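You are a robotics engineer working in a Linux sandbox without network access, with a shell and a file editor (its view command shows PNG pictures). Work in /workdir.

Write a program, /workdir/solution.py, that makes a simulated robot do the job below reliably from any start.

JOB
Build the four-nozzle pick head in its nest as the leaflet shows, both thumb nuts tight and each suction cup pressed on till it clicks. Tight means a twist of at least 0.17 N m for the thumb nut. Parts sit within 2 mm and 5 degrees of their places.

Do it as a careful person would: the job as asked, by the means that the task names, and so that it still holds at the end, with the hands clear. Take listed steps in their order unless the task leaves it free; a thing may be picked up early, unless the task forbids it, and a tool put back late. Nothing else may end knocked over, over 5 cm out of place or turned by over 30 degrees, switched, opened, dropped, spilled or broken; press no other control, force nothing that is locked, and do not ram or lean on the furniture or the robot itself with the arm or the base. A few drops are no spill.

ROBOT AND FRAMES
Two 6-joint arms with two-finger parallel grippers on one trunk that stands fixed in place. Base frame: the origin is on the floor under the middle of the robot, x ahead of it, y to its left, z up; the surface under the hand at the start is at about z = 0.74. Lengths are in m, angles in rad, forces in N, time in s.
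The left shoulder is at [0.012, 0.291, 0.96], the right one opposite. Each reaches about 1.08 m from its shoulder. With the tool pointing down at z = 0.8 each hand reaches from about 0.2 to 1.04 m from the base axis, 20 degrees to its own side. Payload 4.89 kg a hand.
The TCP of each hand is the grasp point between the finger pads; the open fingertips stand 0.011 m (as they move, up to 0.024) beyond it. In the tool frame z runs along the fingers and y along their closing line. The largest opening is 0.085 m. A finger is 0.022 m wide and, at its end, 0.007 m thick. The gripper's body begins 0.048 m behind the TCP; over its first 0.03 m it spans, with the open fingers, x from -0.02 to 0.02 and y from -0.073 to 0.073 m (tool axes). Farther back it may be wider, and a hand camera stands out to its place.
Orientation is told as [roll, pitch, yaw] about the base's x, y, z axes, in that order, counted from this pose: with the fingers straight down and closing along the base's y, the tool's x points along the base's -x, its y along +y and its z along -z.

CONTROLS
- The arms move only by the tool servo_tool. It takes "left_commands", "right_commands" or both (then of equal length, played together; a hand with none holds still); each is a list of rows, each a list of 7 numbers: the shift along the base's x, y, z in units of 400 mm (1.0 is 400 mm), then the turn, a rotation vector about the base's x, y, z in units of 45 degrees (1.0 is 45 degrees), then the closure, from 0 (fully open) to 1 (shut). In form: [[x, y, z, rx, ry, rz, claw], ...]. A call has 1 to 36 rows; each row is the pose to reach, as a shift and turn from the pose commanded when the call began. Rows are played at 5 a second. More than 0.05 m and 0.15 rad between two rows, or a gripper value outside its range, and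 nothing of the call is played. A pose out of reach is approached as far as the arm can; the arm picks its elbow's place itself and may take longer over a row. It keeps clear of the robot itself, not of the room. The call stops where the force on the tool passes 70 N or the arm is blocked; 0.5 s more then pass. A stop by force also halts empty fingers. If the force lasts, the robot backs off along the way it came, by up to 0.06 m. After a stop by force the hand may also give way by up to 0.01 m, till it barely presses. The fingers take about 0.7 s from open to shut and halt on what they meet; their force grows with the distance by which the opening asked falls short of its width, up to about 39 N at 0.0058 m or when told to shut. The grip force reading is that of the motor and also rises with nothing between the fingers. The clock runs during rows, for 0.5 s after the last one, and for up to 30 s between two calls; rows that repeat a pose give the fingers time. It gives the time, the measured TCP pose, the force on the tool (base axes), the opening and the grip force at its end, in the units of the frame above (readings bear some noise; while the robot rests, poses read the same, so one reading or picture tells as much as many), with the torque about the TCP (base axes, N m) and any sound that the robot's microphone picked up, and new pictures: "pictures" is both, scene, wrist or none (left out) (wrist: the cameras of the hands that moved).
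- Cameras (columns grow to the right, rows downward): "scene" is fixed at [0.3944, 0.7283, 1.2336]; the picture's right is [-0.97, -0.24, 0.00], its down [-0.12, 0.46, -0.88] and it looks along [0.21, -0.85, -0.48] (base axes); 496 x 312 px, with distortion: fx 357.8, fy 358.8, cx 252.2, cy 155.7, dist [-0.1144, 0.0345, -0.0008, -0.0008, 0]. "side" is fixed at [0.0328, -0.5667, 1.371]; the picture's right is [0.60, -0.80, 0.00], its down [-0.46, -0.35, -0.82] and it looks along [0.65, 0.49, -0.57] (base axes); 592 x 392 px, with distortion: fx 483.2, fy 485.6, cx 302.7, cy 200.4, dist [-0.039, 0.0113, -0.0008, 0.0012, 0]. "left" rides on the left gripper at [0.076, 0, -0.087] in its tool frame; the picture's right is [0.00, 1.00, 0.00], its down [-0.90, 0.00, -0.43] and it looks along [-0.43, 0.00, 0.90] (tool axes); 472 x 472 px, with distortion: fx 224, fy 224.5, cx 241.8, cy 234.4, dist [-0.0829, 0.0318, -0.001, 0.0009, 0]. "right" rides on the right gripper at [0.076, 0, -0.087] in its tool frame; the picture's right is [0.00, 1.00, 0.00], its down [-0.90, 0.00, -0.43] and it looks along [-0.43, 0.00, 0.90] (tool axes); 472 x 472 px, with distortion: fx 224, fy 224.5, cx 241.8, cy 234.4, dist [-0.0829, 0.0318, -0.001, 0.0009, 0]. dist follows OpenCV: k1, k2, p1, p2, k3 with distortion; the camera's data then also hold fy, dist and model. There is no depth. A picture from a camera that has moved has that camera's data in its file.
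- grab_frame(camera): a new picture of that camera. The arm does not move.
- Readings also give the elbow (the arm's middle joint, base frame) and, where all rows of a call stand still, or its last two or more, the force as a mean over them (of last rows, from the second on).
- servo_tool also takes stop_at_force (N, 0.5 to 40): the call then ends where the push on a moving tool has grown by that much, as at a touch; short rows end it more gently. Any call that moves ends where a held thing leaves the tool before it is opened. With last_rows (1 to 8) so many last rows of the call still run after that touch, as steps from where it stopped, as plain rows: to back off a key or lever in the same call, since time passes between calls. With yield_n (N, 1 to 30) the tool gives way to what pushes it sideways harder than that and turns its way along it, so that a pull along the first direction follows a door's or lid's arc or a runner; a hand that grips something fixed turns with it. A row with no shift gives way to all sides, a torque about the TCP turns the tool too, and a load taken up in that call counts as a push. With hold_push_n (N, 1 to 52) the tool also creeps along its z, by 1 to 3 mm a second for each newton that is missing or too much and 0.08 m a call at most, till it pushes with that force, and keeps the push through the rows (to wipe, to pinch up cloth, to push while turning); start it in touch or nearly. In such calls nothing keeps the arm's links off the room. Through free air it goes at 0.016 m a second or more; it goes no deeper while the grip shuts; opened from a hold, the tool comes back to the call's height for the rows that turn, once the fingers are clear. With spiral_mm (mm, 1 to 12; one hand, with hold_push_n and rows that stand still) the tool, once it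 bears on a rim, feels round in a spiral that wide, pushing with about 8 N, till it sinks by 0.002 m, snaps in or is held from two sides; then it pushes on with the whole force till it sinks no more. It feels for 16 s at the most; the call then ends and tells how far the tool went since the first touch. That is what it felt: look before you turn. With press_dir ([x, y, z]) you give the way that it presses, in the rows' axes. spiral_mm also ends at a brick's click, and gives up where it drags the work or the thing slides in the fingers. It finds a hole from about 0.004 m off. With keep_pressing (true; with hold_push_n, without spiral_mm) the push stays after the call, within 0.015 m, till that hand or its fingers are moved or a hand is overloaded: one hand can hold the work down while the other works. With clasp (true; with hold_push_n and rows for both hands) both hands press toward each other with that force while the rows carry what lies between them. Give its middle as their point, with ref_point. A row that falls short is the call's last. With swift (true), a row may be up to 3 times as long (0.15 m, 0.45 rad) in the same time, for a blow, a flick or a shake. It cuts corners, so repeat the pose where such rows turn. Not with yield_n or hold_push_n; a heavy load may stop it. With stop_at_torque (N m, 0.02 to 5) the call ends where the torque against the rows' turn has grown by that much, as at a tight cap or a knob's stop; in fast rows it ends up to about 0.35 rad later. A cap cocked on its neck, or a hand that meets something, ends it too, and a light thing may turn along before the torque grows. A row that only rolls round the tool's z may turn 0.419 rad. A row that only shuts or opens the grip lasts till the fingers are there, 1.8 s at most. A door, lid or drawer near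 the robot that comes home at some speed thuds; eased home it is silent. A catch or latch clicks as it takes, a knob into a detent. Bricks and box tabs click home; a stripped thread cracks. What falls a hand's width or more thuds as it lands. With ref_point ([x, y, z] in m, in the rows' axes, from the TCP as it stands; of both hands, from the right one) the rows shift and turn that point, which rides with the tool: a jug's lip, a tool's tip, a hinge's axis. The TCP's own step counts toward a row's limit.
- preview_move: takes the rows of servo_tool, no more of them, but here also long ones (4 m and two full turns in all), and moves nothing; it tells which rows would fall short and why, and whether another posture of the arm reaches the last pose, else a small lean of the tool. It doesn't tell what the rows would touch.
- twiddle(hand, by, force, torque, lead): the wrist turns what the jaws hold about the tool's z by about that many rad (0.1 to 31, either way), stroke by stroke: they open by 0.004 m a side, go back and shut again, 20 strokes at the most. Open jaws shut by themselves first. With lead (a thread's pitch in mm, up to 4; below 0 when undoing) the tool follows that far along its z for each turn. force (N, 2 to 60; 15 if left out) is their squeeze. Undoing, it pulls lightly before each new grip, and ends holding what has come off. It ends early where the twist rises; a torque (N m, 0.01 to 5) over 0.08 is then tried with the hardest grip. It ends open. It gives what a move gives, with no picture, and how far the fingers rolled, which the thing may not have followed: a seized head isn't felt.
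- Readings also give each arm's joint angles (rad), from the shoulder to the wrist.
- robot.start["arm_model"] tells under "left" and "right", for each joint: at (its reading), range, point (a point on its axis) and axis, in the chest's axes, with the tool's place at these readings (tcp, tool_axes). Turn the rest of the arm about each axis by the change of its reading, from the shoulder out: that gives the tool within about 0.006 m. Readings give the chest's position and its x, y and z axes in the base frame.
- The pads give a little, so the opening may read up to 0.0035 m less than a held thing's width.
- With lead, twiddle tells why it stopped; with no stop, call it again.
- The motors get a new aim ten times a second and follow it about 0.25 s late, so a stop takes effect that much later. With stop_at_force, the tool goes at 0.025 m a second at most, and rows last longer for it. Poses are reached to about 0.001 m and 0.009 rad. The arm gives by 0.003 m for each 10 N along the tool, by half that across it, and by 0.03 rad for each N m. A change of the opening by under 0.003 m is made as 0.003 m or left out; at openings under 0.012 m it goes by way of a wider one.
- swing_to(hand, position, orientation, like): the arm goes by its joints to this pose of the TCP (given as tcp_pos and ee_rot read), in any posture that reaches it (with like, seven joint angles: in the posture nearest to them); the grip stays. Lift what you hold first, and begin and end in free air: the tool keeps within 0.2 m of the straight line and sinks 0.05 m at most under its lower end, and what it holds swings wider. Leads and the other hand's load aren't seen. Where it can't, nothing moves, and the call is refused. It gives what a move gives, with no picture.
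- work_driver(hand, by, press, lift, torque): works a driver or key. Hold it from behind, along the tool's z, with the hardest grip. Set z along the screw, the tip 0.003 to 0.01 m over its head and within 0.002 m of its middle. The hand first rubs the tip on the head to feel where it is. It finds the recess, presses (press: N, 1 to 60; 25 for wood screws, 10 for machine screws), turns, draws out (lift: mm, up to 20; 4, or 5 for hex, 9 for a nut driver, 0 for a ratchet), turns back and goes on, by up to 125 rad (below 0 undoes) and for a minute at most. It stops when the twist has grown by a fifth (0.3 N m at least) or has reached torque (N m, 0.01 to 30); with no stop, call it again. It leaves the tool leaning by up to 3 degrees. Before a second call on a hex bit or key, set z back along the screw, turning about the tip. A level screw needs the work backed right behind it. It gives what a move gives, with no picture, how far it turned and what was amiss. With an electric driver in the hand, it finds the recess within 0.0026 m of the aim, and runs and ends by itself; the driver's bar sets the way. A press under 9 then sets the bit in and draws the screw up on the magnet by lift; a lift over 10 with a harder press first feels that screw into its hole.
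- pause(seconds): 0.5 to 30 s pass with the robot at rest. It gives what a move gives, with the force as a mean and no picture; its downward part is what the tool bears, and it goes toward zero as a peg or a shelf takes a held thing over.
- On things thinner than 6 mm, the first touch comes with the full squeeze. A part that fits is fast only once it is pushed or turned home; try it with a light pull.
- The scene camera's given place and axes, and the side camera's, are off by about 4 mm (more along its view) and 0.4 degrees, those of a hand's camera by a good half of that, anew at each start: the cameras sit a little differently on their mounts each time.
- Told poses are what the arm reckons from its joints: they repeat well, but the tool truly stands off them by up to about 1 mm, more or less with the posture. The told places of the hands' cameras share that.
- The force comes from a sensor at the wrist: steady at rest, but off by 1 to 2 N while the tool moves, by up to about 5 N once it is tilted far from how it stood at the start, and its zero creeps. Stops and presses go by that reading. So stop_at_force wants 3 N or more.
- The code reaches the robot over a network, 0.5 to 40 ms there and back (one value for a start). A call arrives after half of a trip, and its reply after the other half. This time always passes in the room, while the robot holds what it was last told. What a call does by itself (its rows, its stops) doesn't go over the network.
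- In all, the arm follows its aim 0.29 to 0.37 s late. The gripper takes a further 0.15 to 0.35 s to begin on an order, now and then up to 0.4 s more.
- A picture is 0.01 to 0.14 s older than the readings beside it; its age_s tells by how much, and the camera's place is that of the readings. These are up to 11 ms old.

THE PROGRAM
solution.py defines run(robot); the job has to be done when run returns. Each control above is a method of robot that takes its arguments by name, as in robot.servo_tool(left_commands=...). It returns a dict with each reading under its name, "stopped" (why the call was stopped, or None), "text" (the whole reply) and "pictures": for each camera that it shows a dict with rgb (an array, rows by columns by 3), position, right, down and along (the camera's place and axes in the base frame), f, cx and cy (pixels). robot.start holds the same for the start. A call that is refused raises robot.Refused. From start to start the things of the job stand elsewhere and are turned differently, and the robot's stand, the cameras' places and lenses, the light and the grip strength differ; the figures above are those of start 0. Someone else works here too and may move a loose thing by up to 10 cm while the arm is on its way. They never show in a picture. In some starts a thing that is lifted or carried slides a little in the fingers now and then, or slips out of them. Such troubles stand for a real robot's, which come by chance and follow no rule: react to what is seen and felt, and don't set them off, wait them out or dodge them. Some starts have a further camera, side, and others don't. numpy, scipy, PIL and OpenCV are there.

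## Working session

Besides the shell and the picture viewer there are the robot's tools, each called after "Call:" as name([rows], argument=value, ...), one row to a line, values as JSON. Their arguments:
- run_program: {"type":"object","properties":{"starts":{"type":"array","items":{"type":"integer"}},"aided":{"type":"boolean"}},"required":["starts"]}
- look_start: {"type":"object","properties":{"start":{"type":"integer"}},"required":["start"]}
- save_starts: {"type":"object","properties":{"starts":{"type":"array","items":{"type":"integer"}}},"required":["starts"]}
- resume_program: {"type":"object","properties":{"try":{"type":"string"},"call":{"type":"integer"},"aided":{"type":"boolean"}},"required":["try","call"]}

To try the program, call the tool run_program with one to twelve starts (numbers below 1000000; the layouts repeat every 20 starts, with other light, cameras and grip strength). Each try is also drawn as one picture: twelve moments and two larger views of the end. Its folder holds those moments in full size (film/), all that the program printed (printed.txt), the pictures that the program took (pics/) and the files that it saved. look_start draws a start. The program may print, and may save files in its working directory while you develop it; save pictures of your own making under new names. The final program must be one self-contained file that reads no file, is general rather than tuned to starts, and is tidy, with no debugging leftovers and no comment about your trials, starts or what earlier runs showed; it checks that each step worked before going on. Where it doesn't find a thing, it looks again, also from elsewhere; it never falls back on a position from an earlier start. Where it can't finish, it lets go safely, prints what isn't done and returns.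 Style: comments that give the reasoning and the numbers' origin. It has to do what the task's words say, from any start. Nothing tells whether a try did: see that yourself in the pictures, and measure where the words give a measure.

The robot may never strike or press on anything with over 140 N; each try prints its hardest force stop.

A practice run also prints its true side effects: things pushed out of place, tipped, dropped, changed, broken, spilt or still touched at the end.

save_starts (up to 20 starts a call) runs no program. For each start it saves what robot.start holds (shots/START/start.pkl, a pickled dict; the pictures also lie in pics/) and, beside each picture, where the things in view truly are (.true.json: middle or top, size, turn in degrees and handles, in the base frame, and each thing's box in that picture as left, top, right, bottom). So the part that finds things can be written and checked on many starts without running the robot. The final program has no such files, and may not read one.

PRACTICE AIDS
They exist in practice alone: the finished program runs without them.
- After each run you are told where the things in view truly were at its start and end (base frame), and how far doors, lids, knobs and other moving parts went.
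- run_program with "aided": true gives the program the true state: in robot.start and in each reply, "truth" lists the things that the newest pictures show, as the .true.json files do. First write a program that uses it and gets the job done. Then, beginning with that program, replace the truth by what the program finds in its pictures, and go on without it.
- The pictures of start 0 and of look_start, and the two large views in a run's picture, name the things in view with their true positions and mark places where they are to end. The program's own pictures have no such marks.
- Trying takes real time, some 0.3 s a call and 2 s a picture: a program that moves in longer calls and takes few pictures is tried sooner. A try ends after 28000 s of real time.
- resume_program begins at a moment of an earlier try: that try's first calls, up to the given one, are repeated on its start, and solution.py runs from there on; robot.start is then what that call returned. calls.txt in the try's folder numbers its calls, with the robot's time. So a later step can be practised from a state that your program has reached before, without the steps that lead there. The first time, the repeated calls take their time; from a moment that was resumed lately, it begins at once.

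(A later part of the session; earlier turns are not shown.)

```bash
cd /workdir && cat src/30_things.py src/40_fit.py
```

```text
# ---------------------------------------------------------------- the things and their shapes
# All sizes were measured by fitting outlines to calibrated pictures. Tables are in mm.

# Weights on (light, red, blue) that are higher on a thing than on what lies round it.
BRIGHT, DARK, PALE = (1.0, 0.0, 0.0), (-1.0, 0.0, 0.0), (0.6, 1.5, -1.5)
RED, BRASS, BLUE = (0.0, 0.9, 0.0), (0.0, 0.2, -1.5), (-0.25, -0.9, 0.9)
RUBBER = (-0.45, 1.8, -1.8)     # dark, and a little warmer than the nest's black
STEEL = (0.8, 1.5, -1.5)        # brighter than the nest and warmer than the bench

PITCHES = np.array([-39.0, -13.0, 13.0, 39.0]) / 1000       # nozzle places 1 to 4 along the block
STUDS = np.array([-76.0, 76.0]) / 1000
RACK_HOLES = np.array([[x, 25.9, 4.0] for x in (-63, -21, 21, 63)]) / 1000
COLLAR = 0.027                                              # its middle, from a shaft's foot

# Round parts: tint, bore radius at the foot and at the top, convex pieces as (height, radius) rings.
ROUND = {
    "bush": (BRASS, (4.0, 4.0), [[(0.2, 7.8), (25.8, 7.8)]]),
    "sleeve": (RED, (3.3, 3.3), [[(0.2, 6.9), (33.8, 6.9)]]),
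    "nut": (DARK, (3.0, 3.0), [[(0.2, 7.0), (4.0, 7.0)], [(4.2, 12.1), (14.0, 12.1)]]),
    "black cup": (RUBBER, (0.0, 0.0), [[(0.2, 6.3), (12.0, 6.3)], [(11.5, 6.0), (13.5, 7.6), (21.0, 9.9)]]),
    "blue cup": (BLUE, (0.0, 0.0), [[(0.2, 6.0), (10.0, 6.0), (11.5, 5.2)], [(10.0, 5.2), (15.5, 5.2)],
                                    [(15.0, 5.1), (20.0, 7.8), (21.0, 7.8)]]),
    "shaft": (STEEL, (0.0, 0.0), [[(0.2, 4.0), (8.0, 4.0), (16.0, 4.0), (24.0, 4.0)], [(22.0, 7.4), (32.0, 7.4)],
                                 [(30.0, 4.5), (43.0, 4.5), (57.5, 4.0), (65.8, 3.2)]]),
}
HEIGHT = {"bush": 0.026, "sleeve": 0.034, "nut": 0.014, "black cup": 0.021, "blue cup": 0.021, "shaft": 0.066,
          "block": 0.024, "bar": 0.008}
WIDTH = {"block": 0.034, "bar": 0.026}
TINT = {"nest": DARK, "rack": PALE, "shaft rack": PALE, "block": PALE, "bar": BLUE,
        **{kind: row[0] for kind, row in ROUND.items()}}
SURE = 0.6          # pictures rate a part 0.6 to 0.95 where it is, and other shapes below 0.5
RING = np.array([heading(a) for a in np.arange(32) * np.pi / 16])


def rectangle(x0, x1, y0, y1, z, skip, tint, side=0):
    """Edge points about 7 mm apart, as rows: place, outward direction, tint, side. `side` says
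    where the camera has to be for the edge to stand out: 1 inside, -1 outside, 0 anywhere."""
    corners = np.array([[x0, y0, z], [x1, y0, z], [x1, y1, z], [x0, y1, z]], float)
    rows = []
    for a, b in zip(corners, np.roll(corners, -1, 0)):
        length, along = np.linalg.norm(b - a), unit(b - a)
        for s in np.linspace(skip, length - skip, int(length / 7) + 2):
            rows.append([*(a + s * along) / 1000, *cross(along, UP), *tint, side])
    return rows


def circles(xs, y, z, radius, tint):
    return [[*np.array([x, y / 1000, z / 1000]) + out * radius / 1000, *out, *tint, 0] for x in xs for out in RING[::2]]


# Flat things: x along, z up from the foot. The nest's origin is the middle of its pocket, and its
# yellow label lies toward -y. A leaflet's origin is the middle of its lower edge.
EDGES = {kind: np.array(rows) for kind, rows in {
    "nest": rectangle(-112, 112, -34, 30, 9.3, 8, DARK, 1) + rectangle(-86.3, 86.3, -17.5, 17.5, 16, 3, DARK, -1)
    + rectangle(-30.2, 30.2, -33.1, -25.8, 10.6, 1.5, BRASS),
    "block": rectangle(-86, 86, -17, 17, 24, 3, BRIGHT) + circles(PITCHES, 0, 24, 7.9, DARK),
    "bar": rectangle(-86, 86, -13, 13, 8, 5, BLUE, 1) + circles(PITCHES, 0, 8, 4.3, DARK) + circles(STUDS, 0, 8, 3.3, DARK),
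    "rack": rectangle(-84, 84, -50, 50, 10, 8, PALE, 1),
    "shaft rack": rectangle(-84, 84, -50, 50, 18, 8, PALE, 1),
}.items()}

# Upright solids: middle x, y, half lengths, corner radius, top.
SOLIDS = {kind: np.array(rows, float) / 1000 for kind, rows in {
    "nest": [(0, -2, 108, 28, 4, 10), (0, 21.5, 94, 4, 0, 16), (0, -21.5, 94, 4, 0, 16), (90, 0, 4, 25, 0, 16),
             (-90, 0, 4, 25, 0, 16)] + [(x, y, 0, 0, 3.5, 13) for x in (-103, 103) for y in (-25, 21)],
    "block": [(0, 0, 86, 17, 0, 24), (0, 0, 93, 5, 0, 17), (-76, 0, 0, 0, 3, 74), (76, 0, 0, 0, 3, 74)],
    "bar": [(0, 0, 83, 10, 3, 8)],
    "rack": [(0, 0, 79, 45, 5, 10)] + [(x, y, 0, 0, 2.5, 15) for x in (-63, -21, 21, 63) for y in (-26, 26)],
    "shaft rack": [(0, 0, 79, 45, 5, 18)] + [(x, -26, 0, 0, 3.8, 23) for x in (-63, -21, 21, 63)],
}.items()}


def distance_to(solids, points):
    """Distance from each point to the nearest solid, below zero inside. A solid is a row
    (x, y, yaw, half length, half width, corner radius, top) and reaches down to the bench."""
    if not len(solids):
        return np.full(points.shape[:-1], 1.0)
    if len(solids) > 1 and points.size * len(solids) > 3e5:     # one by one, to save memory
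        return functools.reduce(np.minimum, (distance_to(solid[None], points) for solid in solids))
    x, y, yaw, half_length, half_width, radius, top = solids.T
    dx, dy = points[..., 0, None] - x, points[..., 1, None] - y
    a = np.abs(dx * np.cos(yaw) + dy * np.sin(yaw)) - half_length
    b = np.abs(dy * np.cos(yaw) - dx * np.sin(yaw)) - half_width
    beside = np.hypot(np.maximum(a, 0), np.maximum(b, 0)) + np.minimum(np.maximum(a, b), 0) - radius
    above = points[..., 2, None] - top
    return np.min(np.hypot(np.maximum(beside, 0), np.maximum(above, 0)) + np.minimum(np.maximum(beside, above), 0), -1)


def solids_near(things, point, radius):
    solids = np.vstack([np.zeros((0, 7))] + [thing.solids() for thing in things])
    reach = radius + np.hypot(solids[:, 3], solids[:, 4]) + solids[:, 5]
    return solids[np.hypot(*(solids[:, :2] - point[:2]).T) < reach]


def along_axis(axis):
    return turn(swing_onto(UP, axis)) if axis[2] > -0.999 else np.diag([1.0, -1.0, -1.0])


class Thing:
    """A part or fixture: `pos` is the middle of its foot, and the z of `axes` points to its top."""

    def __init__(self, kind, pos, axes=np.eye(3), fitted=False, racked=False):
        self.kind, self.pos, self.axes = kind, np.array(pos, float), np.array(axes, float)
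        self.round = kind in ROUND
        self.fitted = fitted                # built into the pick head
        self.racked = racked                # a shaft in a hole of its rack
        self.score = 0.0                    # how well the pictures bore it out
        self.views = []                     # close views of it where it now is

    yaw = property(lambda self: np.arctan2(self.axes[1, 0], self.axes[0, 0]))
    axis = property(lambda self: self.axes[:, 2])
    course = property(lambda self: np.arctan2(self.axis[1], self.axis[0]))      # where its top points, if it lies
    middle = property(lambda self: self.pos + self.axis * HEIGHT.get(self.kind, 0.02) / 2)
    standing = property(lambda self: self.axis[2] > 0.999)      # squarely enough to be fitted from there
    upright = property(lambda self: self.axis[2] > 0.96)
    lying = property(lambda self: abs(self.axis[2]) < 0.96)
    on_side = property(lambda self: not self.round and abs(self.axes[2, 1]) > abs(self.axes[2, 2]))
    level = property(lambda self: abs(self.axis[2]) < 1e-4)

    @property
    def in_doubt(self):
        """Whether a small part needs a closer look before it is taken."""
        return self.round and not (self.views or self.racked) and (self.score < SURE or not self.upright)

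    def copy(self, shift=0.0):
        twin = Thing(self.kind, self.pos + shift, self.axes, self.fitted, self.racked)
        twin.score = self.score
        return twin

    def flipped(self):
        """The part the other way round; a shaft keeps its collar's place."""
        return Thing(self.kind, self.world(UP * (2 * COLLAR if self.kind == "shaft" else HEIGHT[self.kind])),
                     self.axes * [1, -1, -1])

    def over(self, place):
        """The part with its middle over a place and its lowest point as high as that."""
        return self.copy(place - np.append(self.middle[:2], self.foothold()[2]))

    def world(self, local):
        return self.pos + np.asarray(local) @ self.axes.T

    def local(self, points):
        return (points - self.pos) @ self.axes

    def hulls(self, slimmer=0.0):
        """Points that span a part's convex pieces; the block's studs come after its body."""
        if self.round:
            return [self.world(np.vstack([h / 1000 * UP + (r / 1000 - slimmer) * RING for h, r in piece]))
                    for piece in ROUND[self.kind][2]]
        half = WIDTH[self.kind] / 2
        body = [[x, y, z] for x in np.linspace(-0.086, 0.086, 27) for y in (-half, 0, half) for z in (0, HEIGHT[self.kind])]
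        studs = [np.vstack([[x, 0, h] + 0.0024 * RING[::4] for h in (0.022, 0.074)]) for x in STUDS if self.kind == "block"]
        return [self.world(piece) for piece in [body] + studs]

    def corners(self):
        """Points on a part's surface, to keep it clear of others."""
        return np.vstack(self.hulls())[::4 if self.round else 1]

    def foothold(self):
        """The middle of where a part touches the ground."""
        corners = np.vstack(self.hulls())
        return corners[corners[:, 2] < corners[:, 2].min() + 0.0004].mean(0) - UP * 0.0002 * self.round

    def solids(self):
        if self.round and not self.lying:
            return np.array([[*hull.mean(0)[:2], 0, 0, 0, np.hypot(*self.local(hull).T[:2]).max(), hull[:, 2].max()]
                             for hull in self.hulls()])
        if not self.round and self.axis[2] > 0.9999:
            return np.array([[*self.world([x, y, 0])[:2], self.yaw, a, b, r, self.pos[2] + top]
                             for x, y, a, b, r, top in SOLIDS[self.kind]])
        yaw = self.course if self.round else self.yaw
        bounds = [(hull.min(0), hull.max(0)) for hull in (hull @ turn(UP * yaw) for hull in self.hulls())]
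        return np.array([[*(turn(UP * yaw) @ (low + high))[:2] / 2, yaw, *(high - low)[:2] / 2, 0, high[2]]
                         for low, high in bounds])

    def silhouette(self, view, slimmer):
        """Points on the rim of a part as a view shows it, and their outward normals in the picture."""
        pieces = []
        for corners in self.hulls(slimmer):
            uv = view.project(corners)
            order = cv2.convexHull(uv.astype(np.float32), returnPoints=False)[:, 0]
            order = np.append(order, order[0])
            steps = np.diff(uv[order], axis=0)
            normals = unit(steps[:, ::-1] * [1, -1])
            run = np.append(0, np.cumsum(np.hypot(*steps.T)))
            at = np.interp(np.linspace(0, run[-1], 40, endpoint=False), run, np.arange(len(run)))
            i, rest = at.astype(int), at[:, None] % 1
            pieces.append((corners[order[i]] * (1 - rest) + corners[order[i + 1]] * rest, normals[i],
                           uv[order[:-1]], normals))
        points, normals = [], []
        for piece in pieces:
            uv, keep = view.project(piece[0]), np.ones(40, bool)
            for other in pieces:
                if other is not piece:
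                    keep &= np.max(np.sum((uv[:, None] - other[2]) * other[3], -1), 1) > -0.1
            points.append(piece[0][keep])
            normals.append(piece[1][keep])
        return np.vstack(points), np.vstack(normals)

    def outline(self, view):
        """The edges that a view should show: points, their outward normals in the picture, tints."""
        facing, tint = unit(view.place - self.middle) @ self.axis, TINT[self.kind]
        if self.round:
            bore = ROUND[self.kind][1][int(facing > 0)]
            depth = HEIGHT[self.kind] * 1000 - 0.5 if facing > 0 else 0.5
            rows = np.array(circles([0.0], 0, depth, bore, DARK))[:None if bore and abs(facing) > 0.55 else 0]
        elif self.upright:
            rows = EDGES[self.kind]
        else:
            rows = EDGES[self.kind][(EDGES[self.kind][:, 6:9] == DARK).all(1) & (facing > 0.55)]
        points, out = self.world(rows[:, :3]), rows[:, 3:6] @ self.axes.T
        keep = rows[:, 9] * np.sum((view.place - points) * out, 1) <= 0
        edges = [(points[keep], view.normals(points[keep], out[keep], self.axis), rows[keep, 6:9])]
        if self.round or not self.upright:
            # At its rim steel mirrors what is behind it, so it looks slimmer than it is.
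            points, normals = self.silhouette(view, 0.0009 * (tint == STEEL and self.lying))
            edges.append((points, normals, np.tile(tint, (len(points), 1))))
        return tuple(np.vstack(column) for column in zip(*edges))


# ---------------------------------------------------------------- fitting outlines to pictures

def visible_outline(thing, view, others):
    """The outline less what the hand, the picture's border or the solids `others` hide."""
    points, normals, tints = thing.outline(view)
    keep = view.sees(points)
    if len(others) and keep.any():
        ways = unit(view.place - points)
        length = np.clip((others[:, 6].max() - points[:, 2].min()) / max(ways[:, 2].min(), 0.1), 0.003, 0.12)
        rays = points[:, None] + ways[:, None] * np.arange(0.002, length, 0.004)[:, None]
        keep &= distance_to(others, rays).min(1) > -0.0005
    if thing.kind == "shaft" and not thing.lying:
        tints = tints * 0.0                 # it mirrors what it stands on and glints, so a step of either sign counts
    elif thing.kind == "shaft":
        tints = steel_against(sample(view.logs, view.project(points) + normals * 0.004 * view.scale(thing.middle)))
    return points[keep], normals[keep], tints[keep]


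def steel_against(logs):
    """The tint of steel before a ground of these colours. The racks and the block outshine it; where
    they are in shade, or before brass, a step of either sign counts."""
    light, warm = logs[..., :1], logs[..., 1:2] - logs[..., 2:] > 0.15
    return np.where(warm & (light > -0.55), np.multiply(DARK, light > 0), STEEL)


def contrast(step, tints):
    """How much a step in the colour logs looks like going from the thing to its surroundings."""
    return np.where(tints.any(-1), np.sum(step * tints, -1), np.linalg.norm(step * [0.7, 1.5, 1.5], axis=-1))


def find_edges(view, points, normals, tints, reach):
    """Looks `reach` pixels either way along each normal for the sharpest step in colour that has
    the right sign. Returns how far out it lies and whether there is one."""
    steps = np.arange(-np.ceil(2 * reach) - 2.5, np.ceil(2 * reach) + 3) / 2
    lines = view.project(points)[:, None] + steps[:, None] * normals[:, None]
    lines = lines + np.array([-0.8, 0, 0.8])[:, None, None, None] * (normals[:, ::-1] * [1, -1])[:, None]
    rgb, logs = sample(view.rgb, lines).mean(0), sample(view.logs, lines).mean(0)
    slope = np.linalg.norm(rgb[:, 3:] - rgb[:, :-3], axis=2)
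    fall = contrast(logs[:, :-3] - logs[:, 3:], tints[:, None])
    places = (steps[3:] + steps[:-3]) / 2
    peak = (slope[:, 1:-1] >= slope[:, :-2]) & (slope[:, 1:-1] >= slope[:, 2:]) & (fall[:, 1:-1] > 0.05)
    merit = peak * np.sqrt(np.abs(slope * fall))[:, 1:-1] / (1 + (places[1:-1] / (reach + 1)) ** 2)
    k, i = np.arange(len(points)), merit.argmax(1) + 1
    a, b, c = slope[k, i - 1], slope[k, i], slope[k, i + 1]
    return places[i] + 0.25 * (a - c) / np.minimum(a - 2 * b + c, -1e-6), merit.max(1) > 0


def measure(thing, view, others, reach):
    """For the edges found: points, pixels per metre of their shift along x, y and z, and misses in
    pixels."""
    points, normals, tints = visible_outline(thing, view, others)
    if not len(points):
        return points, points, np.zeros(0)
    miss, found = find_edges(view, points, normals, tints, reach)
    moved = view.project(points[:, None] + np.vstack([np.zeros(3), np.eye(3)]) * 1e-4)
    gain = np.sum((moved[:, 1:] - moved[:, :1]) * normals[:, None], 2) / 1e-4
    return points[found], gain[found], miss[found]


def solve(rows, misses, spread, start, scale):
    """Least squares with Cauchy weights; `spread` and `start` are each unknown's prior width and
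    its present distance from the prior's middle."""
    step = np.zeros(len(spread))
    for _ in range(6):
        weighted = rows / (1 + ((misses - rows @ step) / scale) ** 2)[:, None]
        step = np.linalg.solve(weighted.T @ rows + np.diag(spread ** -2.0), weighted.T @ misses - start / spread ** 2)
    return step


def nudge(thing, step):
    """Shifts a thing by step[:3] and turns it about its middle by step[3:]."""
    middle, rotation = thing.middle, turn(step[3:])
    thing.pos = middle + step[:3] + rotation @ (thing.pos - middle)
    thing.axes = rotation @ thing.axes


FLAT = np.eye(6)[[0, 1, 5]] * [[0.01], [0.01], [0.2]]       # the ways a thing may move, and how far
SLIDE = FLAT[:2]
RISE = np.eye(6)[[2]] * 0.005
FREE = np.eye(6) * [0.01, 0.01, 0.01, 0.2, 0.2, 0.2]


def refine(thing, views, others, ways, reaches=(3, 2, 1.5)):
    """Moves a thing along `ways` till its outline lies on the edges in the pictures."""
    for reach in reaches if views else ():
        found = [measure(thing, view, others, reach) for view in views]
        points, gain, miss = (np.concatenate([f[i] for f in found]) for i in range(3))
        if len(miss) < 8:
            break
        rows = np.hstack([gain, np.cross(points - thing.middle, gain)]) @ ways.T
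        nudge(thing, solve(rows, miss, np.ones(len(ways)), 0, 0.3 + reach / 5) @ ways)
    return thing


def calibrate(arms, things, views, reaches):
    """Fits the flat things, both camera mounts and both arms' offsets together. The priors are the
    errors that the robot's description gives: 0.25 degrees and 2.5 mm a mount, 1 mm an arm."""
    spread = np.concatenate([np.repeat([0.004, 0.0025, 0.0005], 3)] * 2 + [np.ones(3 * len(things))])
    for reach in reaches:
        rows, misses = [], []
        for k, thing in enumerate(things):
            others = solids_near([t for t in things if t is not thing], thing.pos, 0.15)
            for view in views:
                if np.linalg.norm(view.place - thing.pos) < 0.42:
                    points, gain, miss = measure(thing, view, others, reach)
                    row, a = np.zeros((len(miss), len(spread))), 9 * arms.index(view.arm)
                    row[:, a:a + 9] = -np.hstack([np.cross(points - view.place, gain) @ view.axes,
                                                  gain @ view.tool_axes, gain])
                    row[:, 18 + 3 * k:21 + 3 * k] = np.hstack([gain, np.cross(points - thing.middle, gain)]) @ FLAT.T
                    rows.append(row)
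                    misses.append(miss)
        start = np.concatenate([np.append(arm.mount, arm.offset) for arm in arms] + [np.zeros(3 * len(things))])
        # The edges of one picture share its pose error, so the priors count threefold against them.
        step = solve(np.vstack(rows), np.concatenate(misses), spread / 3, start, 0.3 + reach / 5)
        for i, arm in enumerate(arms):
            arm.mount, arm.offset = arm.mount + step[9 * i:9 * i + 6], arm.offset + step[9 * i + 6:9 * i + 9]
        for k, thing in enumerate(things):
            nudge(thing, step[18 + 3 * k:21 + 3 * k] @ FLAT)
        for view in views:
            view.refresh()
```

```bash
cd /workdir && cat src/50_find.py
```

```text
# ---------------------------------------------------------------- finding things

CELL = 0.002


class Mosaic:
    """The colours at a height over the bench, or over the solids on it, blended from the views; those
    from straight above count most."""

    def __init__(self, views, height, low, high, sharp=12, solids=np.zeros((0, 7))):
        x, y = np.meshgrid(np.arange(low[0], high[0], CELL), np.arange(low[1], high[1], CELL), indexing="ij")
        self.points = np.stack([x, y, np.zeros_like(x)], -1)
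        self.points[..., 2] = ground(solids, self.points) + height
        total, weight = np.zeros(x.shape + (3,), np.float32), np.zeros(x.shape, np.float32)
        for view in views:
            uv = view.project(self.points)
            share = sample(view.clear, uv) * unit(view.place - self.points)[..., 2] ** sharp
            total += share[..., None] * sample(view.logs, uv)
            weight += share
        self.seen = weight > 0.5 ** sharp
        self.logs = self.seen[..., None] * total / np.maximum(weight, 1e-9)[..., None]

    def best_match(self, image, shape, size, yaws):
        """Where a shape, a function of its own x and y that gives weights, fits an image best:
        score, place and yaw."""
        x, y = np.meshgrid(*[np.arange(-size, size + 1e-4, CELL, np.float32)] * 2, indexing="ij")
        best = (-np.inf, None, 0.0)
        for yaw in yaws:
            kernel = shape(x * np.cos(yaw) + y * np.sin(yaw), y * np.cos(yaw) - x * np.sin(yaw))
            scores = cv2.filter2D(image.astype(np.float32), -1, kernel.astype(np.float32), borderType=cv2.BORDER_CONSTANT)
            if scores.max() > best[0]:
                best = (scores.max(), self.points[np.unravel_index(scores.argmax(), scores.shape)], yaw)
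        return best[0], np.append(best[1][:2], BENCH), best[2]


def framed(half_length, half_width, frame=0.008):
    """Weights for a rectangle that stands out from a frame round it; a perfect match scores 1."""
    def shape(x, y):
        out = np.maximum(np.abs(x) - half_length, np.abs(y) - half_width)
        inside, border, ring = out < 0, (out < 0) & (out > -frame), (out > 0) & (out < frame)
        return 0.5 * inside / inside.sum() + 0.5 * border / border.sum() - ring / ring.sum()
    return shape


def shades(logs):
    """Soft masks for the colours of the job. In these logs the racks read (0.2, 0.2, -0.2), the bar
    (-0.4, -0.35, 0.45) and the nest (-1, 0.15, -0.1); shadows change the light but not the colour."""
    light, red, blue = np.moveaxis(logs, -1, 0)
    dark = ramp(-light, 0.3, 0.8) * ramp(red - blue, -0.15, 0.0) * ramp(-red, -0.55, -0.35) * ramp(blue, -0.4, -0.22)
    return {DARK: dark, RUBBER: dark,
            STEEL: ramp(red - blue, -0.25, -0.1) * ramp(-red, -0.55, -0.35) * ramp(blue, -0.45, -0.3),
            PALE: ramp(red - blue, 0.1, 0.26) * ramp(light, -0.6, -0.3) * ramp(blue, -0.5, -0.35),
            BLUE: ramp(blue - red, 0.15, 0.55),
            RED: ramp(red, 0.45, 0.9) * ramp(red + blue, 0.2, 0.5),
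            BRASS: ramp(-blue, 0.17, 0.3) * ramp(-red - 0.55 * blue, -0.14, -0.06) * ramp(red, 0.02, 0.08)}


# Half length, half width and height of the face that a flat thing shows from above.
FLAT_LOOKS = {"nest": (0.112, 0.032, 0.010), "rack": (0.084, 0.050, 0.014), "shaft rack": (0.084, 0.050, 0.018),
              "block": (0.087, 0.017, 0.022), "bar": (0.086, 0.013, 0.008)}


def find_flat(kind, views, low, high, known, allowed=None, rise=0.0):
    """The best place for a flat thing within an area, apart from the known things of its colour."""
    tint, (half_length, half_width, height) = TINT[kind], FLAT_LOOKS[kind]
    mosaic = Mosaic(views, height + rise, low, high)
    taken = distance_to(solids_near([t for t in known if TINT[t.kind] == tint], mosaic.points[0, 0], 2.0),
                        mosaic.points * [1, 1, 0]) < 0.002
    if allowed:
        taken |= ~allowed(mosaic.points)
    score, place, yaw = mosaic.best_match(shades(mosaic.logs)[tint] * ~taken, framed(half_length, half_width),
                                          0.124, np.radians(np.arange(-180, 0, 3)))
    thing = Thing(kind, place, turn(UP * yaw))
    thing.score = score
    return thing


def ground(solids, points, pegs=False):
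    """The height of what a part would rest on at these places; only a long one rests on pegs and studs."""
    height = np.full(points.shape[:-1], BENCH)
    for solid in solids[(solids[:, 3] + solids[:, 5] > 0.005) | pegs]:
        height = np.where(distance_to(solid[None], points * [1, 1, 0]) < 0, np.maximum(height, solid[6]), height)
    return height


def resting(kind, middle, level, axis=UP):
    """A round part with its axis along `axis`, its middle over a place and its lowest point on a level."""
    return Thing(kind, middle, along_axis(axis)).over(np.append(middle[:2], level))


def fallen_axes(kind):
    """The ways a part can lie: cups slope from lip to body, and a nut may lean on an edge."""
    rings = np.vstack(ROUND[kind][2])
    slope = (rings[-1, 1] - rings[0, 1]) / (rings[-1, 0] - rings[0, 0]) * ("cup" in kind)
    if kind == "nut":
        return [unit(heading(a) + UP * rise) for a in np.arange(10) * np.pi / 5 for rise in (0.2, 0.7, 1.8)] + [-UP]
    if kind == "shaft":
        return []                           # see laid_shaft
    if kind in ("bush", "sleeve"):
        return [heading(a) for a in np.arange(10) * np.pi / 10]
    return [unit(heading(a) + UP * slope) for a in np.arange(20) * np.pi / 10] + [-UP]


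def dropped(thing, along, solids):
    """A long part where it lies, at the slope along its length that brings its weight lowest. A shaft's
    weight is over its collar, so on even ground it lies level."""
    weight = thing.world(UP * (COLLAR + 0.002)) if thing.round else thing.middle
    points, slopes = np.vstack(thing.hulls()) - weight, np.linspace(-0.5, 0.5, 41)
    needs = ground(solids, weight + points, not thing.round) - points[:, 2] - slopes[:, None] * (points @ along)
    best = needs.max(1).argmin()
    rotation = turn(cross(along, UP) * np.arctan(slopes[best]))
    return Thing(thing.kind, np.append(weight[:2], needs[best].max()) + rotation @ (thing.pos - weight), rotation @ thing.axes)


def laid_shaft(middle, course, solids):
    return dropped(resting("shaft", middle, BENCH, heading(course)), heading(course), solids)


def ways_of(thing):
    """Upright parts can only slide; one that has fallen may rest on an edge, so it is free."""
    if not thing.round:
        return FLAT
    if abs(thing.axis[2]) > 0.999:
        return SLIDE
    return np.vstack([SLIDE, RISE, np.hstack([np.zeros((2, 3)), 0.2 * thing.axes.T[:2]])])


def best_views(views, point, count=6):
    """The nearest views of a point, passing over those from a direction already taken."""
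    chosen = []
    for view in sorted((v for v in views if v.sees(point)), key=lambda v: np.linalg.norm(v.place - point)):
        if all(unit(view.place - point) @ unit(v.place - point) < 0.985 for v in chosen):
            chosen.append(view)
    return chosen[:count]


def scan(thing, views, solids, radius):
    """Slides a part over the ground round its place, to where its outline has the most contrast."""
    steps = np.arange(-radius, radius + 1e-4, 0.0015)
    shifts = np.stack([*np.meshgrid(steps, steps), np.zeros((len(steps),) * 2)], -1).reshape(-1, 3)
    if thing.kind != "shaft" or thing.upright:
        shifts[:, 2] = ground(solids, thing.foothold() + shifts) - thing.foothold()[2]
    total, count = np.zeros(len(shifts)), 1
    for view in views:
        points, normals, tints = visible_outline(thing, view, solids)
        uv = view.project(points) + (view.project(thing.middle + shifts) - view.project(thing.middle))[:, None]
        probe = normals * max(1.2, 0.001 * view.scale(thing.middle))
        fall = contrast(sample(view.logs, uv - probe) - sample(view.logs, uv + probe), tints)
        total, count = total + np.tanh(fall / 0.5).sum(1), count + len(points)
    thing.pos += shifts[total.argmax()]
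    thing.score = total.max() / count
    return thing


def rate(thing, views, solids):
    """How well the pictures bear a thing out: the share of its outline that lies on an edge. A round
    part also has to stand out from what is round it there, and to have its colour."""
    votes, colours = [np.zeros(0)], [np.zeros(1)]
    for view in views:
        points, normals, tints = visible_outline(thing, view, solids)
        if len(points):
            miss, found = find_edges(view, points, normals, tints, 2)
            scale = view.scale(thing.middle)
            slack = 0.5 + 0.0003 * scale            # edge noise plus the arm's own error
            votes.append(found * np.exp(-0.5 * (miss / slack) ** 2))
            if thing.round:
                tint = TINT[thing.kind]
                inner, outer = (sample(view.logs, view.project(points) + normals * by * scale) for by in (-0.002, 0.0025))
                votes[-1] *= np.where(tints.any(1), ramp(contrast(inner - outer, tints), 0.05, 0.27), 1)
                colours.append(shades(inner)[tint][(tints == tint).all(1) | (tint == STEEL)])
            if thing.kind == "shaft" and thing.lying:
                # Any straight edge would do for one of its sides, so both have to show.
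                votes[-1] *= 1 - np.sum((votes[-1] @ normals / (votes[-1].sum() + 1e-6)) ** 2)
    votes = np.concatenate(votes)
    return votes.sum() / max(len(votes), 20) * (ramp(np.concatenate(colours).mean(), 0.15, 0.5) if thing.round else 1)


def slide_along(thing, views, solids):
    """Few edges tell a flat thing's place lengthwise, so a fit can come to rest short of it."""
    trials = [refine(thing.copy(by * thing.axes[:, 0]), views, solids, FLAT) for by in np.arange(-0.02, 0.021, 0.004)]
    best = max(trials, key=lambda trial: rate(trial, views, solids))
    thing.pos, thing.axes = best.pos, best.axes


def judge(thing, views, solids):
    """Rates a round part that was fitted freely, and so may have sunk into what it should rest on."""
    corners = np.vstack(thing.hulls())
    sunk = max(-distance_to(solids, corners).min(), BENCH - corners[:, 2].min())
    thing.score = rate(thing, views, solids) * ramp(-sunk, -0.0045, -0.003)
    return thing


def identify(kinds, place, views, fixtures, radius=0.009, first=None):
    """The best guess at which of these kinds rests near a place, and how. Most stand upright."""
    views, solids = best_views(views, place), solids_near(fixtures, place, 0.1)
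    best = Thing(kinds[0], place)
    for fallen in (False, True):
        guesses = [scan(resting(kind, place, ground(solids, place), axis), views[:4 if fallen else 6], solids, radius)
                   for kind in kinds for axis in (fallen_axes(kind) if fallen else [UP])]
        blank = all(t.score < 0.04 for t in guesses)
        if first and fallen != first.upright:
            guesses.append(first)
        for thing in sorted(guesses, key=lambda t: -t.score)[:4]:
            if thing.score > 0.05:
                refine(thing, views, solids, ways_of(thing), (4, 3, 2, 2, 1.5) if fallen else (3, 2, 1.5))
                if fallen and not thing.lying:
                    thing = resting(thing.kind, thing.middle, ground(solids, thing.middle), UP * np.sign(thing.axis[2]))
                    refine(thing, views, solids, SLIDE)
                best = max(best, judge(thing, views, solids), key=lambda t: t.score)
        if best.score > SURE + 0.1 or blank:
            break
    return best


def tip_shows(shaft, views):
    """How plainly something stands out 30 to 37 mm from a shaft's collar, where only its tip reaches."""
    line, total = shaft.world(np.arange(0.057, 0.0641, 0.001)[:, None] * UP), 0.0
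    for view in views:
        side = 0.007 * unit(cross(shaft.axis, view.place - shaft.middle))
        on, left, right = (sample(view.logs, view.project(line + k * side)) * [0.7, 1.5, 1.5] for k in (0, 1, -1))
        total += np.tanh(np.sqrt(np.maximum(np.sum((on - left) * (on - right), 1), 0)) / 0.3).mean()
    return total / max(len(views), 1)


def identify_shaft(place, course, views, fixtures):
    """The best fit of a fallen shaft near a place and along a course, either way round. Its glints pull
    a free fit astray, so it is also fitted as the ground would hold it."""
    views, solids = best_views(views, place), solids_near(fixtures, place, 0.1)
    shafts = []
    for half in (0, np.pi):
        guesses = [scan(laid_shaft(place + turn(UP * course) @ [x, y, 0], course + half, solids), views[:4], solids, 0.003)
                   for x in np.arange(-0.018, 0.019, 0.006) for y in (-0.006, 0, 0.006)]
        for shaft in sorted(guesses, key=lambda t: -t.score)[:3]:
            for reaches in ((3, 3), (2, 1.5)):
                shaft = refine(laid_shaft(shaft.middle, shaft.course, solids), views, solids, FLAT, reaches)
            shafts += [shaft, refine(shaft.copy(), views, solids, ways_of(shaft), (3, 2, 1.5))]
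    # The pictures give its slope to about 3 degrees; even ground gives it better.
    return max(shafts, key=lambda t: judge(t, views, solids).score + 0.06 * t.level
               + 0.3 * (tip_shows(t, views) - tip_shows(t.flipped(), views)))


def streaks(mosaic, free):
    """Place, course and strength of the grey streaks, as long as a shaft, that stand out on both sides."""
    grey = shades(mosaic.logs)[STEEL] * ramp(mosaic.logs[..., 0], -0.85, -0.55) * free
    x, y = np.meshgrid(*[np.arange(-0.046, 0.0461, CELL)] * 2, indexing="ij")
    courses, scores = np.arange(20) * np.pi / 20, []
    for course in courses:
        sides = [ndimage.shift(mosaic.logs, heading(course + np.pi / 2) * by / CELL, order=1) for by in (0.008, -0.008)]
        ridge = np.min([contrast(mosaic.logs - side, steel_against(side)) for side in sides], 0)
        along, across = np.abs(x * np.cos(course) + y * np.sin(course)), np.abs(y * np.cos(course) - x * np.sin(course))
        line, beyond = (across < 0.002) & (along < 0.032), (across < 0.002) & (along > 0.036) & (along < 0.046)
        scores.append(cv2.filter2D(ramp(ridge, 0.05, 0.4) * grey, -1, line / line.sum() - 0.4 * beyond / beyond.sum()))
    best = np.max(scores, 0) + 1e-6 * mosaic.points[..., 0]         # no two alike
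    peaks = (best == ndimage.maximum_filter(best, 9)) & (best > 0.35)
    rows = zip(mosaic.points[peaks], courses[np.argmax(scores, 0)[peaks]], best[peaks])
    return sorted(rows, key=lambda row: -row[2])[:14]


def blobs_of(tint, mosaic, free, fixtures):
    """The places where a colour makes a small blob, the plainest first."""
    image = shades(mosaic.logs)[tint]
    for thing in fixtures:
        # On a fixture of its own colour a part only shows as a darker spot.
        on = distance_to(thing.solids(), mosaic.points * [1, 1, 0])
        if (thing.kind, tint) in (("nest", DARK), ("bar", BLUE)) and (on < -0.003).any():
            light = mosaic.logs[..., 0]
            image = np.where(on < 0.002, image * ramp(np.median(light[on < -0.003]) - light, 0.05, 0.4), image)
        elif thing.kind == "block" and tint not in (RED, BRASS, BLUE):
            image = image * (on > 0.001)
    # What a 30 mm square of the colour explains is no small part.
    image = ndimage.gaussian_filter(image * free, 2.2)
    blobs = image - np.maximum(ndimage.grey_opening(image, 15), 0.5 * ndimage.gaussian_filter(image, 7))
    peaks = (blobs == ndimage.maximum_filter(blobs, 7)) & (blobs > 0.06)
    return mosaic.points[peaks][np.argsort(-blobs[peaks])[:24]]


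def busy_places(mosaic, free):
    """Places 18 mm apart on all that isn't plain, from the middle of the area outward."""
    detail = np.linalg.norm(mosaic.logs - ndimage.gaussian_filter(mosaic.logs, (3, 3, 0)), axis=-1) * free
    places = mosaic.points[4::9, 4::9][ndimage.uniform_filter(detail, 9)[4::9, 4::9] > 0.025]
    return places[np.argsort(np.linalg.norm(places - mosaic.points.mean((0, 1)), axis=1))[:400]]


def find_parts(wanted, views, low, high, scene, sought=None):
    """Up to wanted[kind] loose parts of each kind in an area, and the runners-up. Colour blobs give the
    candidates, and their outlines in the pictures decide. The kind that is sought is also tried
    wherever else something shows, as a part can hide on its own colour."""
    known, fixtures = [t for t in scene.things if t.round], scene.fixtures()
    mosaic = Mosaic(views, 0.014, low, high, 6, solids_near([t for t in fixtures if t.fitted], np.zeros(3), 2.0))

    def beside(things):
        apart = distance_to(solids_near(things, mosaic.points[0, 0], 2.0), mosaic.points * [1, 1, 0]) > 0.001
        return apart & mosaic.seen & scene.open_bench(mosaic.points)

    free, found = beside(known), []
    trials = [([kind for kind in kinds if wanted[kind]], blobs_of(TINT[kinds[0]], mosaic, free, fixtures))
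              for kinds in (["sleeve"], ["bush"], ["blue cup"], ["nut", "black cup"])]
    for place, course, strength in streaks(mosaic, beside([t for t in known if t not in fixtures])) if wanted["shaft"] else ():
        shaft = identify_shaft(place, course, views, fixtures)
        shaft.score *= 0.5 + 0.6 * strength
        if shaft.score > 0.27 and not scene.is_refuted(shaft):
            found.append(shaft)
    if wanted.get(sought):
        trials.append(([sought], busy_places(mosaic, free)))
    for kinds, places in trials:
        for place in places:
            sure = [t for t in found if t.score > SURE]
            short = any(sum(t.kind == kind for t in sure) < wanted[kind] for kind in kinds)
            if short and all(np.linalg.norm((t.middle - place)[:2]) > 0.012 for t in sure):
                thing = identify(kinds, place, views, fixtures)
                # From above, much else looks a little like a standing shaft.
                enough = SURE + 0.1 if scene.is_refuted(thing) else 0.48 if thing.kind == "shaft" else 0.3
                if thing.score > enough and all(np.linalg.norm(thing.middle - t.middle) > 0.012 for t in known + sure):
                    found.append(thing)
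    parts, hunches = [], []
    for thing in sorted(found, key=lambda t: -t.score):
        if all(np.linalg.norm(thing.middle - t.middle) > 0.012 for t in parts):
            (parts if sum(t.kind == thing.kind for t in parts) < wanted[thing.kind] else hunches).append(thing)
    return parts, hunches


def settle(kind, views, low, high, scene):
    """Finds a flat thing in an area: level on the bench or, as the block or the bar may have fallen,
    on top of something, askew or on its side."""
    best = Thing(kind, np.zeros(3))
    for rise in (0.0, 0.02, 0.06)[:3 if kind in WIDTH else 1]:
        guess = find_flat(kind, views, low, high, scene.things, scene.open_bench, rise)
        near, solids = best_views(views, guess.middle, 8), solids_near(scene.things, guess.middle, 0.15)
        trials = [(guess.copy(), FLAT, 0.0)]
        for roll in np.radians([0, 25, -25, 55, -55, 90, -90]) if kind in WIDTH else ():
            rolled = Thing(kind, guess.pos, guess.axes @ turn([roll, 0.0, 0.0])).over(guess.pos + UP * rise)
            trials += [(thing, FREE, 0.08) for thing in (dropped(rolled, guess.axes[:, 0], solids), rolled)]
        for thing, ways, handicap in trials:
            refine(thing, near, solids, ways, (8, 6, 4, 3, 2, 1.5))
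            thing.score = rate(thing, near, solids) - handicap
            best = max(best, thing, key=lambda t: t.score)
            if best.score > 0.72:
                return best
    return best


def groove_on_top(bush, views):
    """Whether the end taken as a bush's top is the one with the groove, a dark line 20.7 mm up."""
    around, along = np.linspace(-0.9, 0.9, 9)[:, None, None], np.arange(-2.4, 2.5, 0.4)[:, None] / 1000
    dips = np.zeros(2)
    for view in views:
        front = unit(bush.local(view.place) * [1, 1, 0])
        wall = 0.008 * (np.cos(around) * front + np.sin(around) * cross(UP, front))
        for end, height in enumerate((0.0207, HEIGHT["bush"] - 0.0207)):
            points = bush.world(wall + UP * (height + along))
            light = sample(view.logs[..., 0], view.project(points)).mean(0)
            dips[end] += view.sees(points).all() * (min(light[:5].max(), light[-5:].max()) - light[3:-3].min())
    return dips[0] >= dips[1]


def find_leaflet(views, nest, right, left):
    """The middle of a leaflet's lower edge and its yaw: 0.424 m of white with the bench before it,
    behind the nest and between two limits beside it. What the views don't reach counts neither way."""
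    def shape(x, y):
        board, before = (np.abs(x) < 0.212) & (y > 0) & (y < 0.02), (np.abs(x) < 0.222) & (y > -0.01) & (y < 0.02)
        return board / board.sum() - (before & ~board) / (before & ~board).sum()
    mosaic = Mosaic(views, 0.003, nest.pos[:2] + [0.06, right], nest.pos[:2] + [0.36, left])
    white = (shades(mosaic.logs)[PALE] - 0.3) * mosaic.seen
    _, place, yaw = mosaic.best_match(white, shape, 0.224, np.radians(np.arange(-110, -69, 2)))
    return Thing("leaflet", place, turn(UP * yaw))
```

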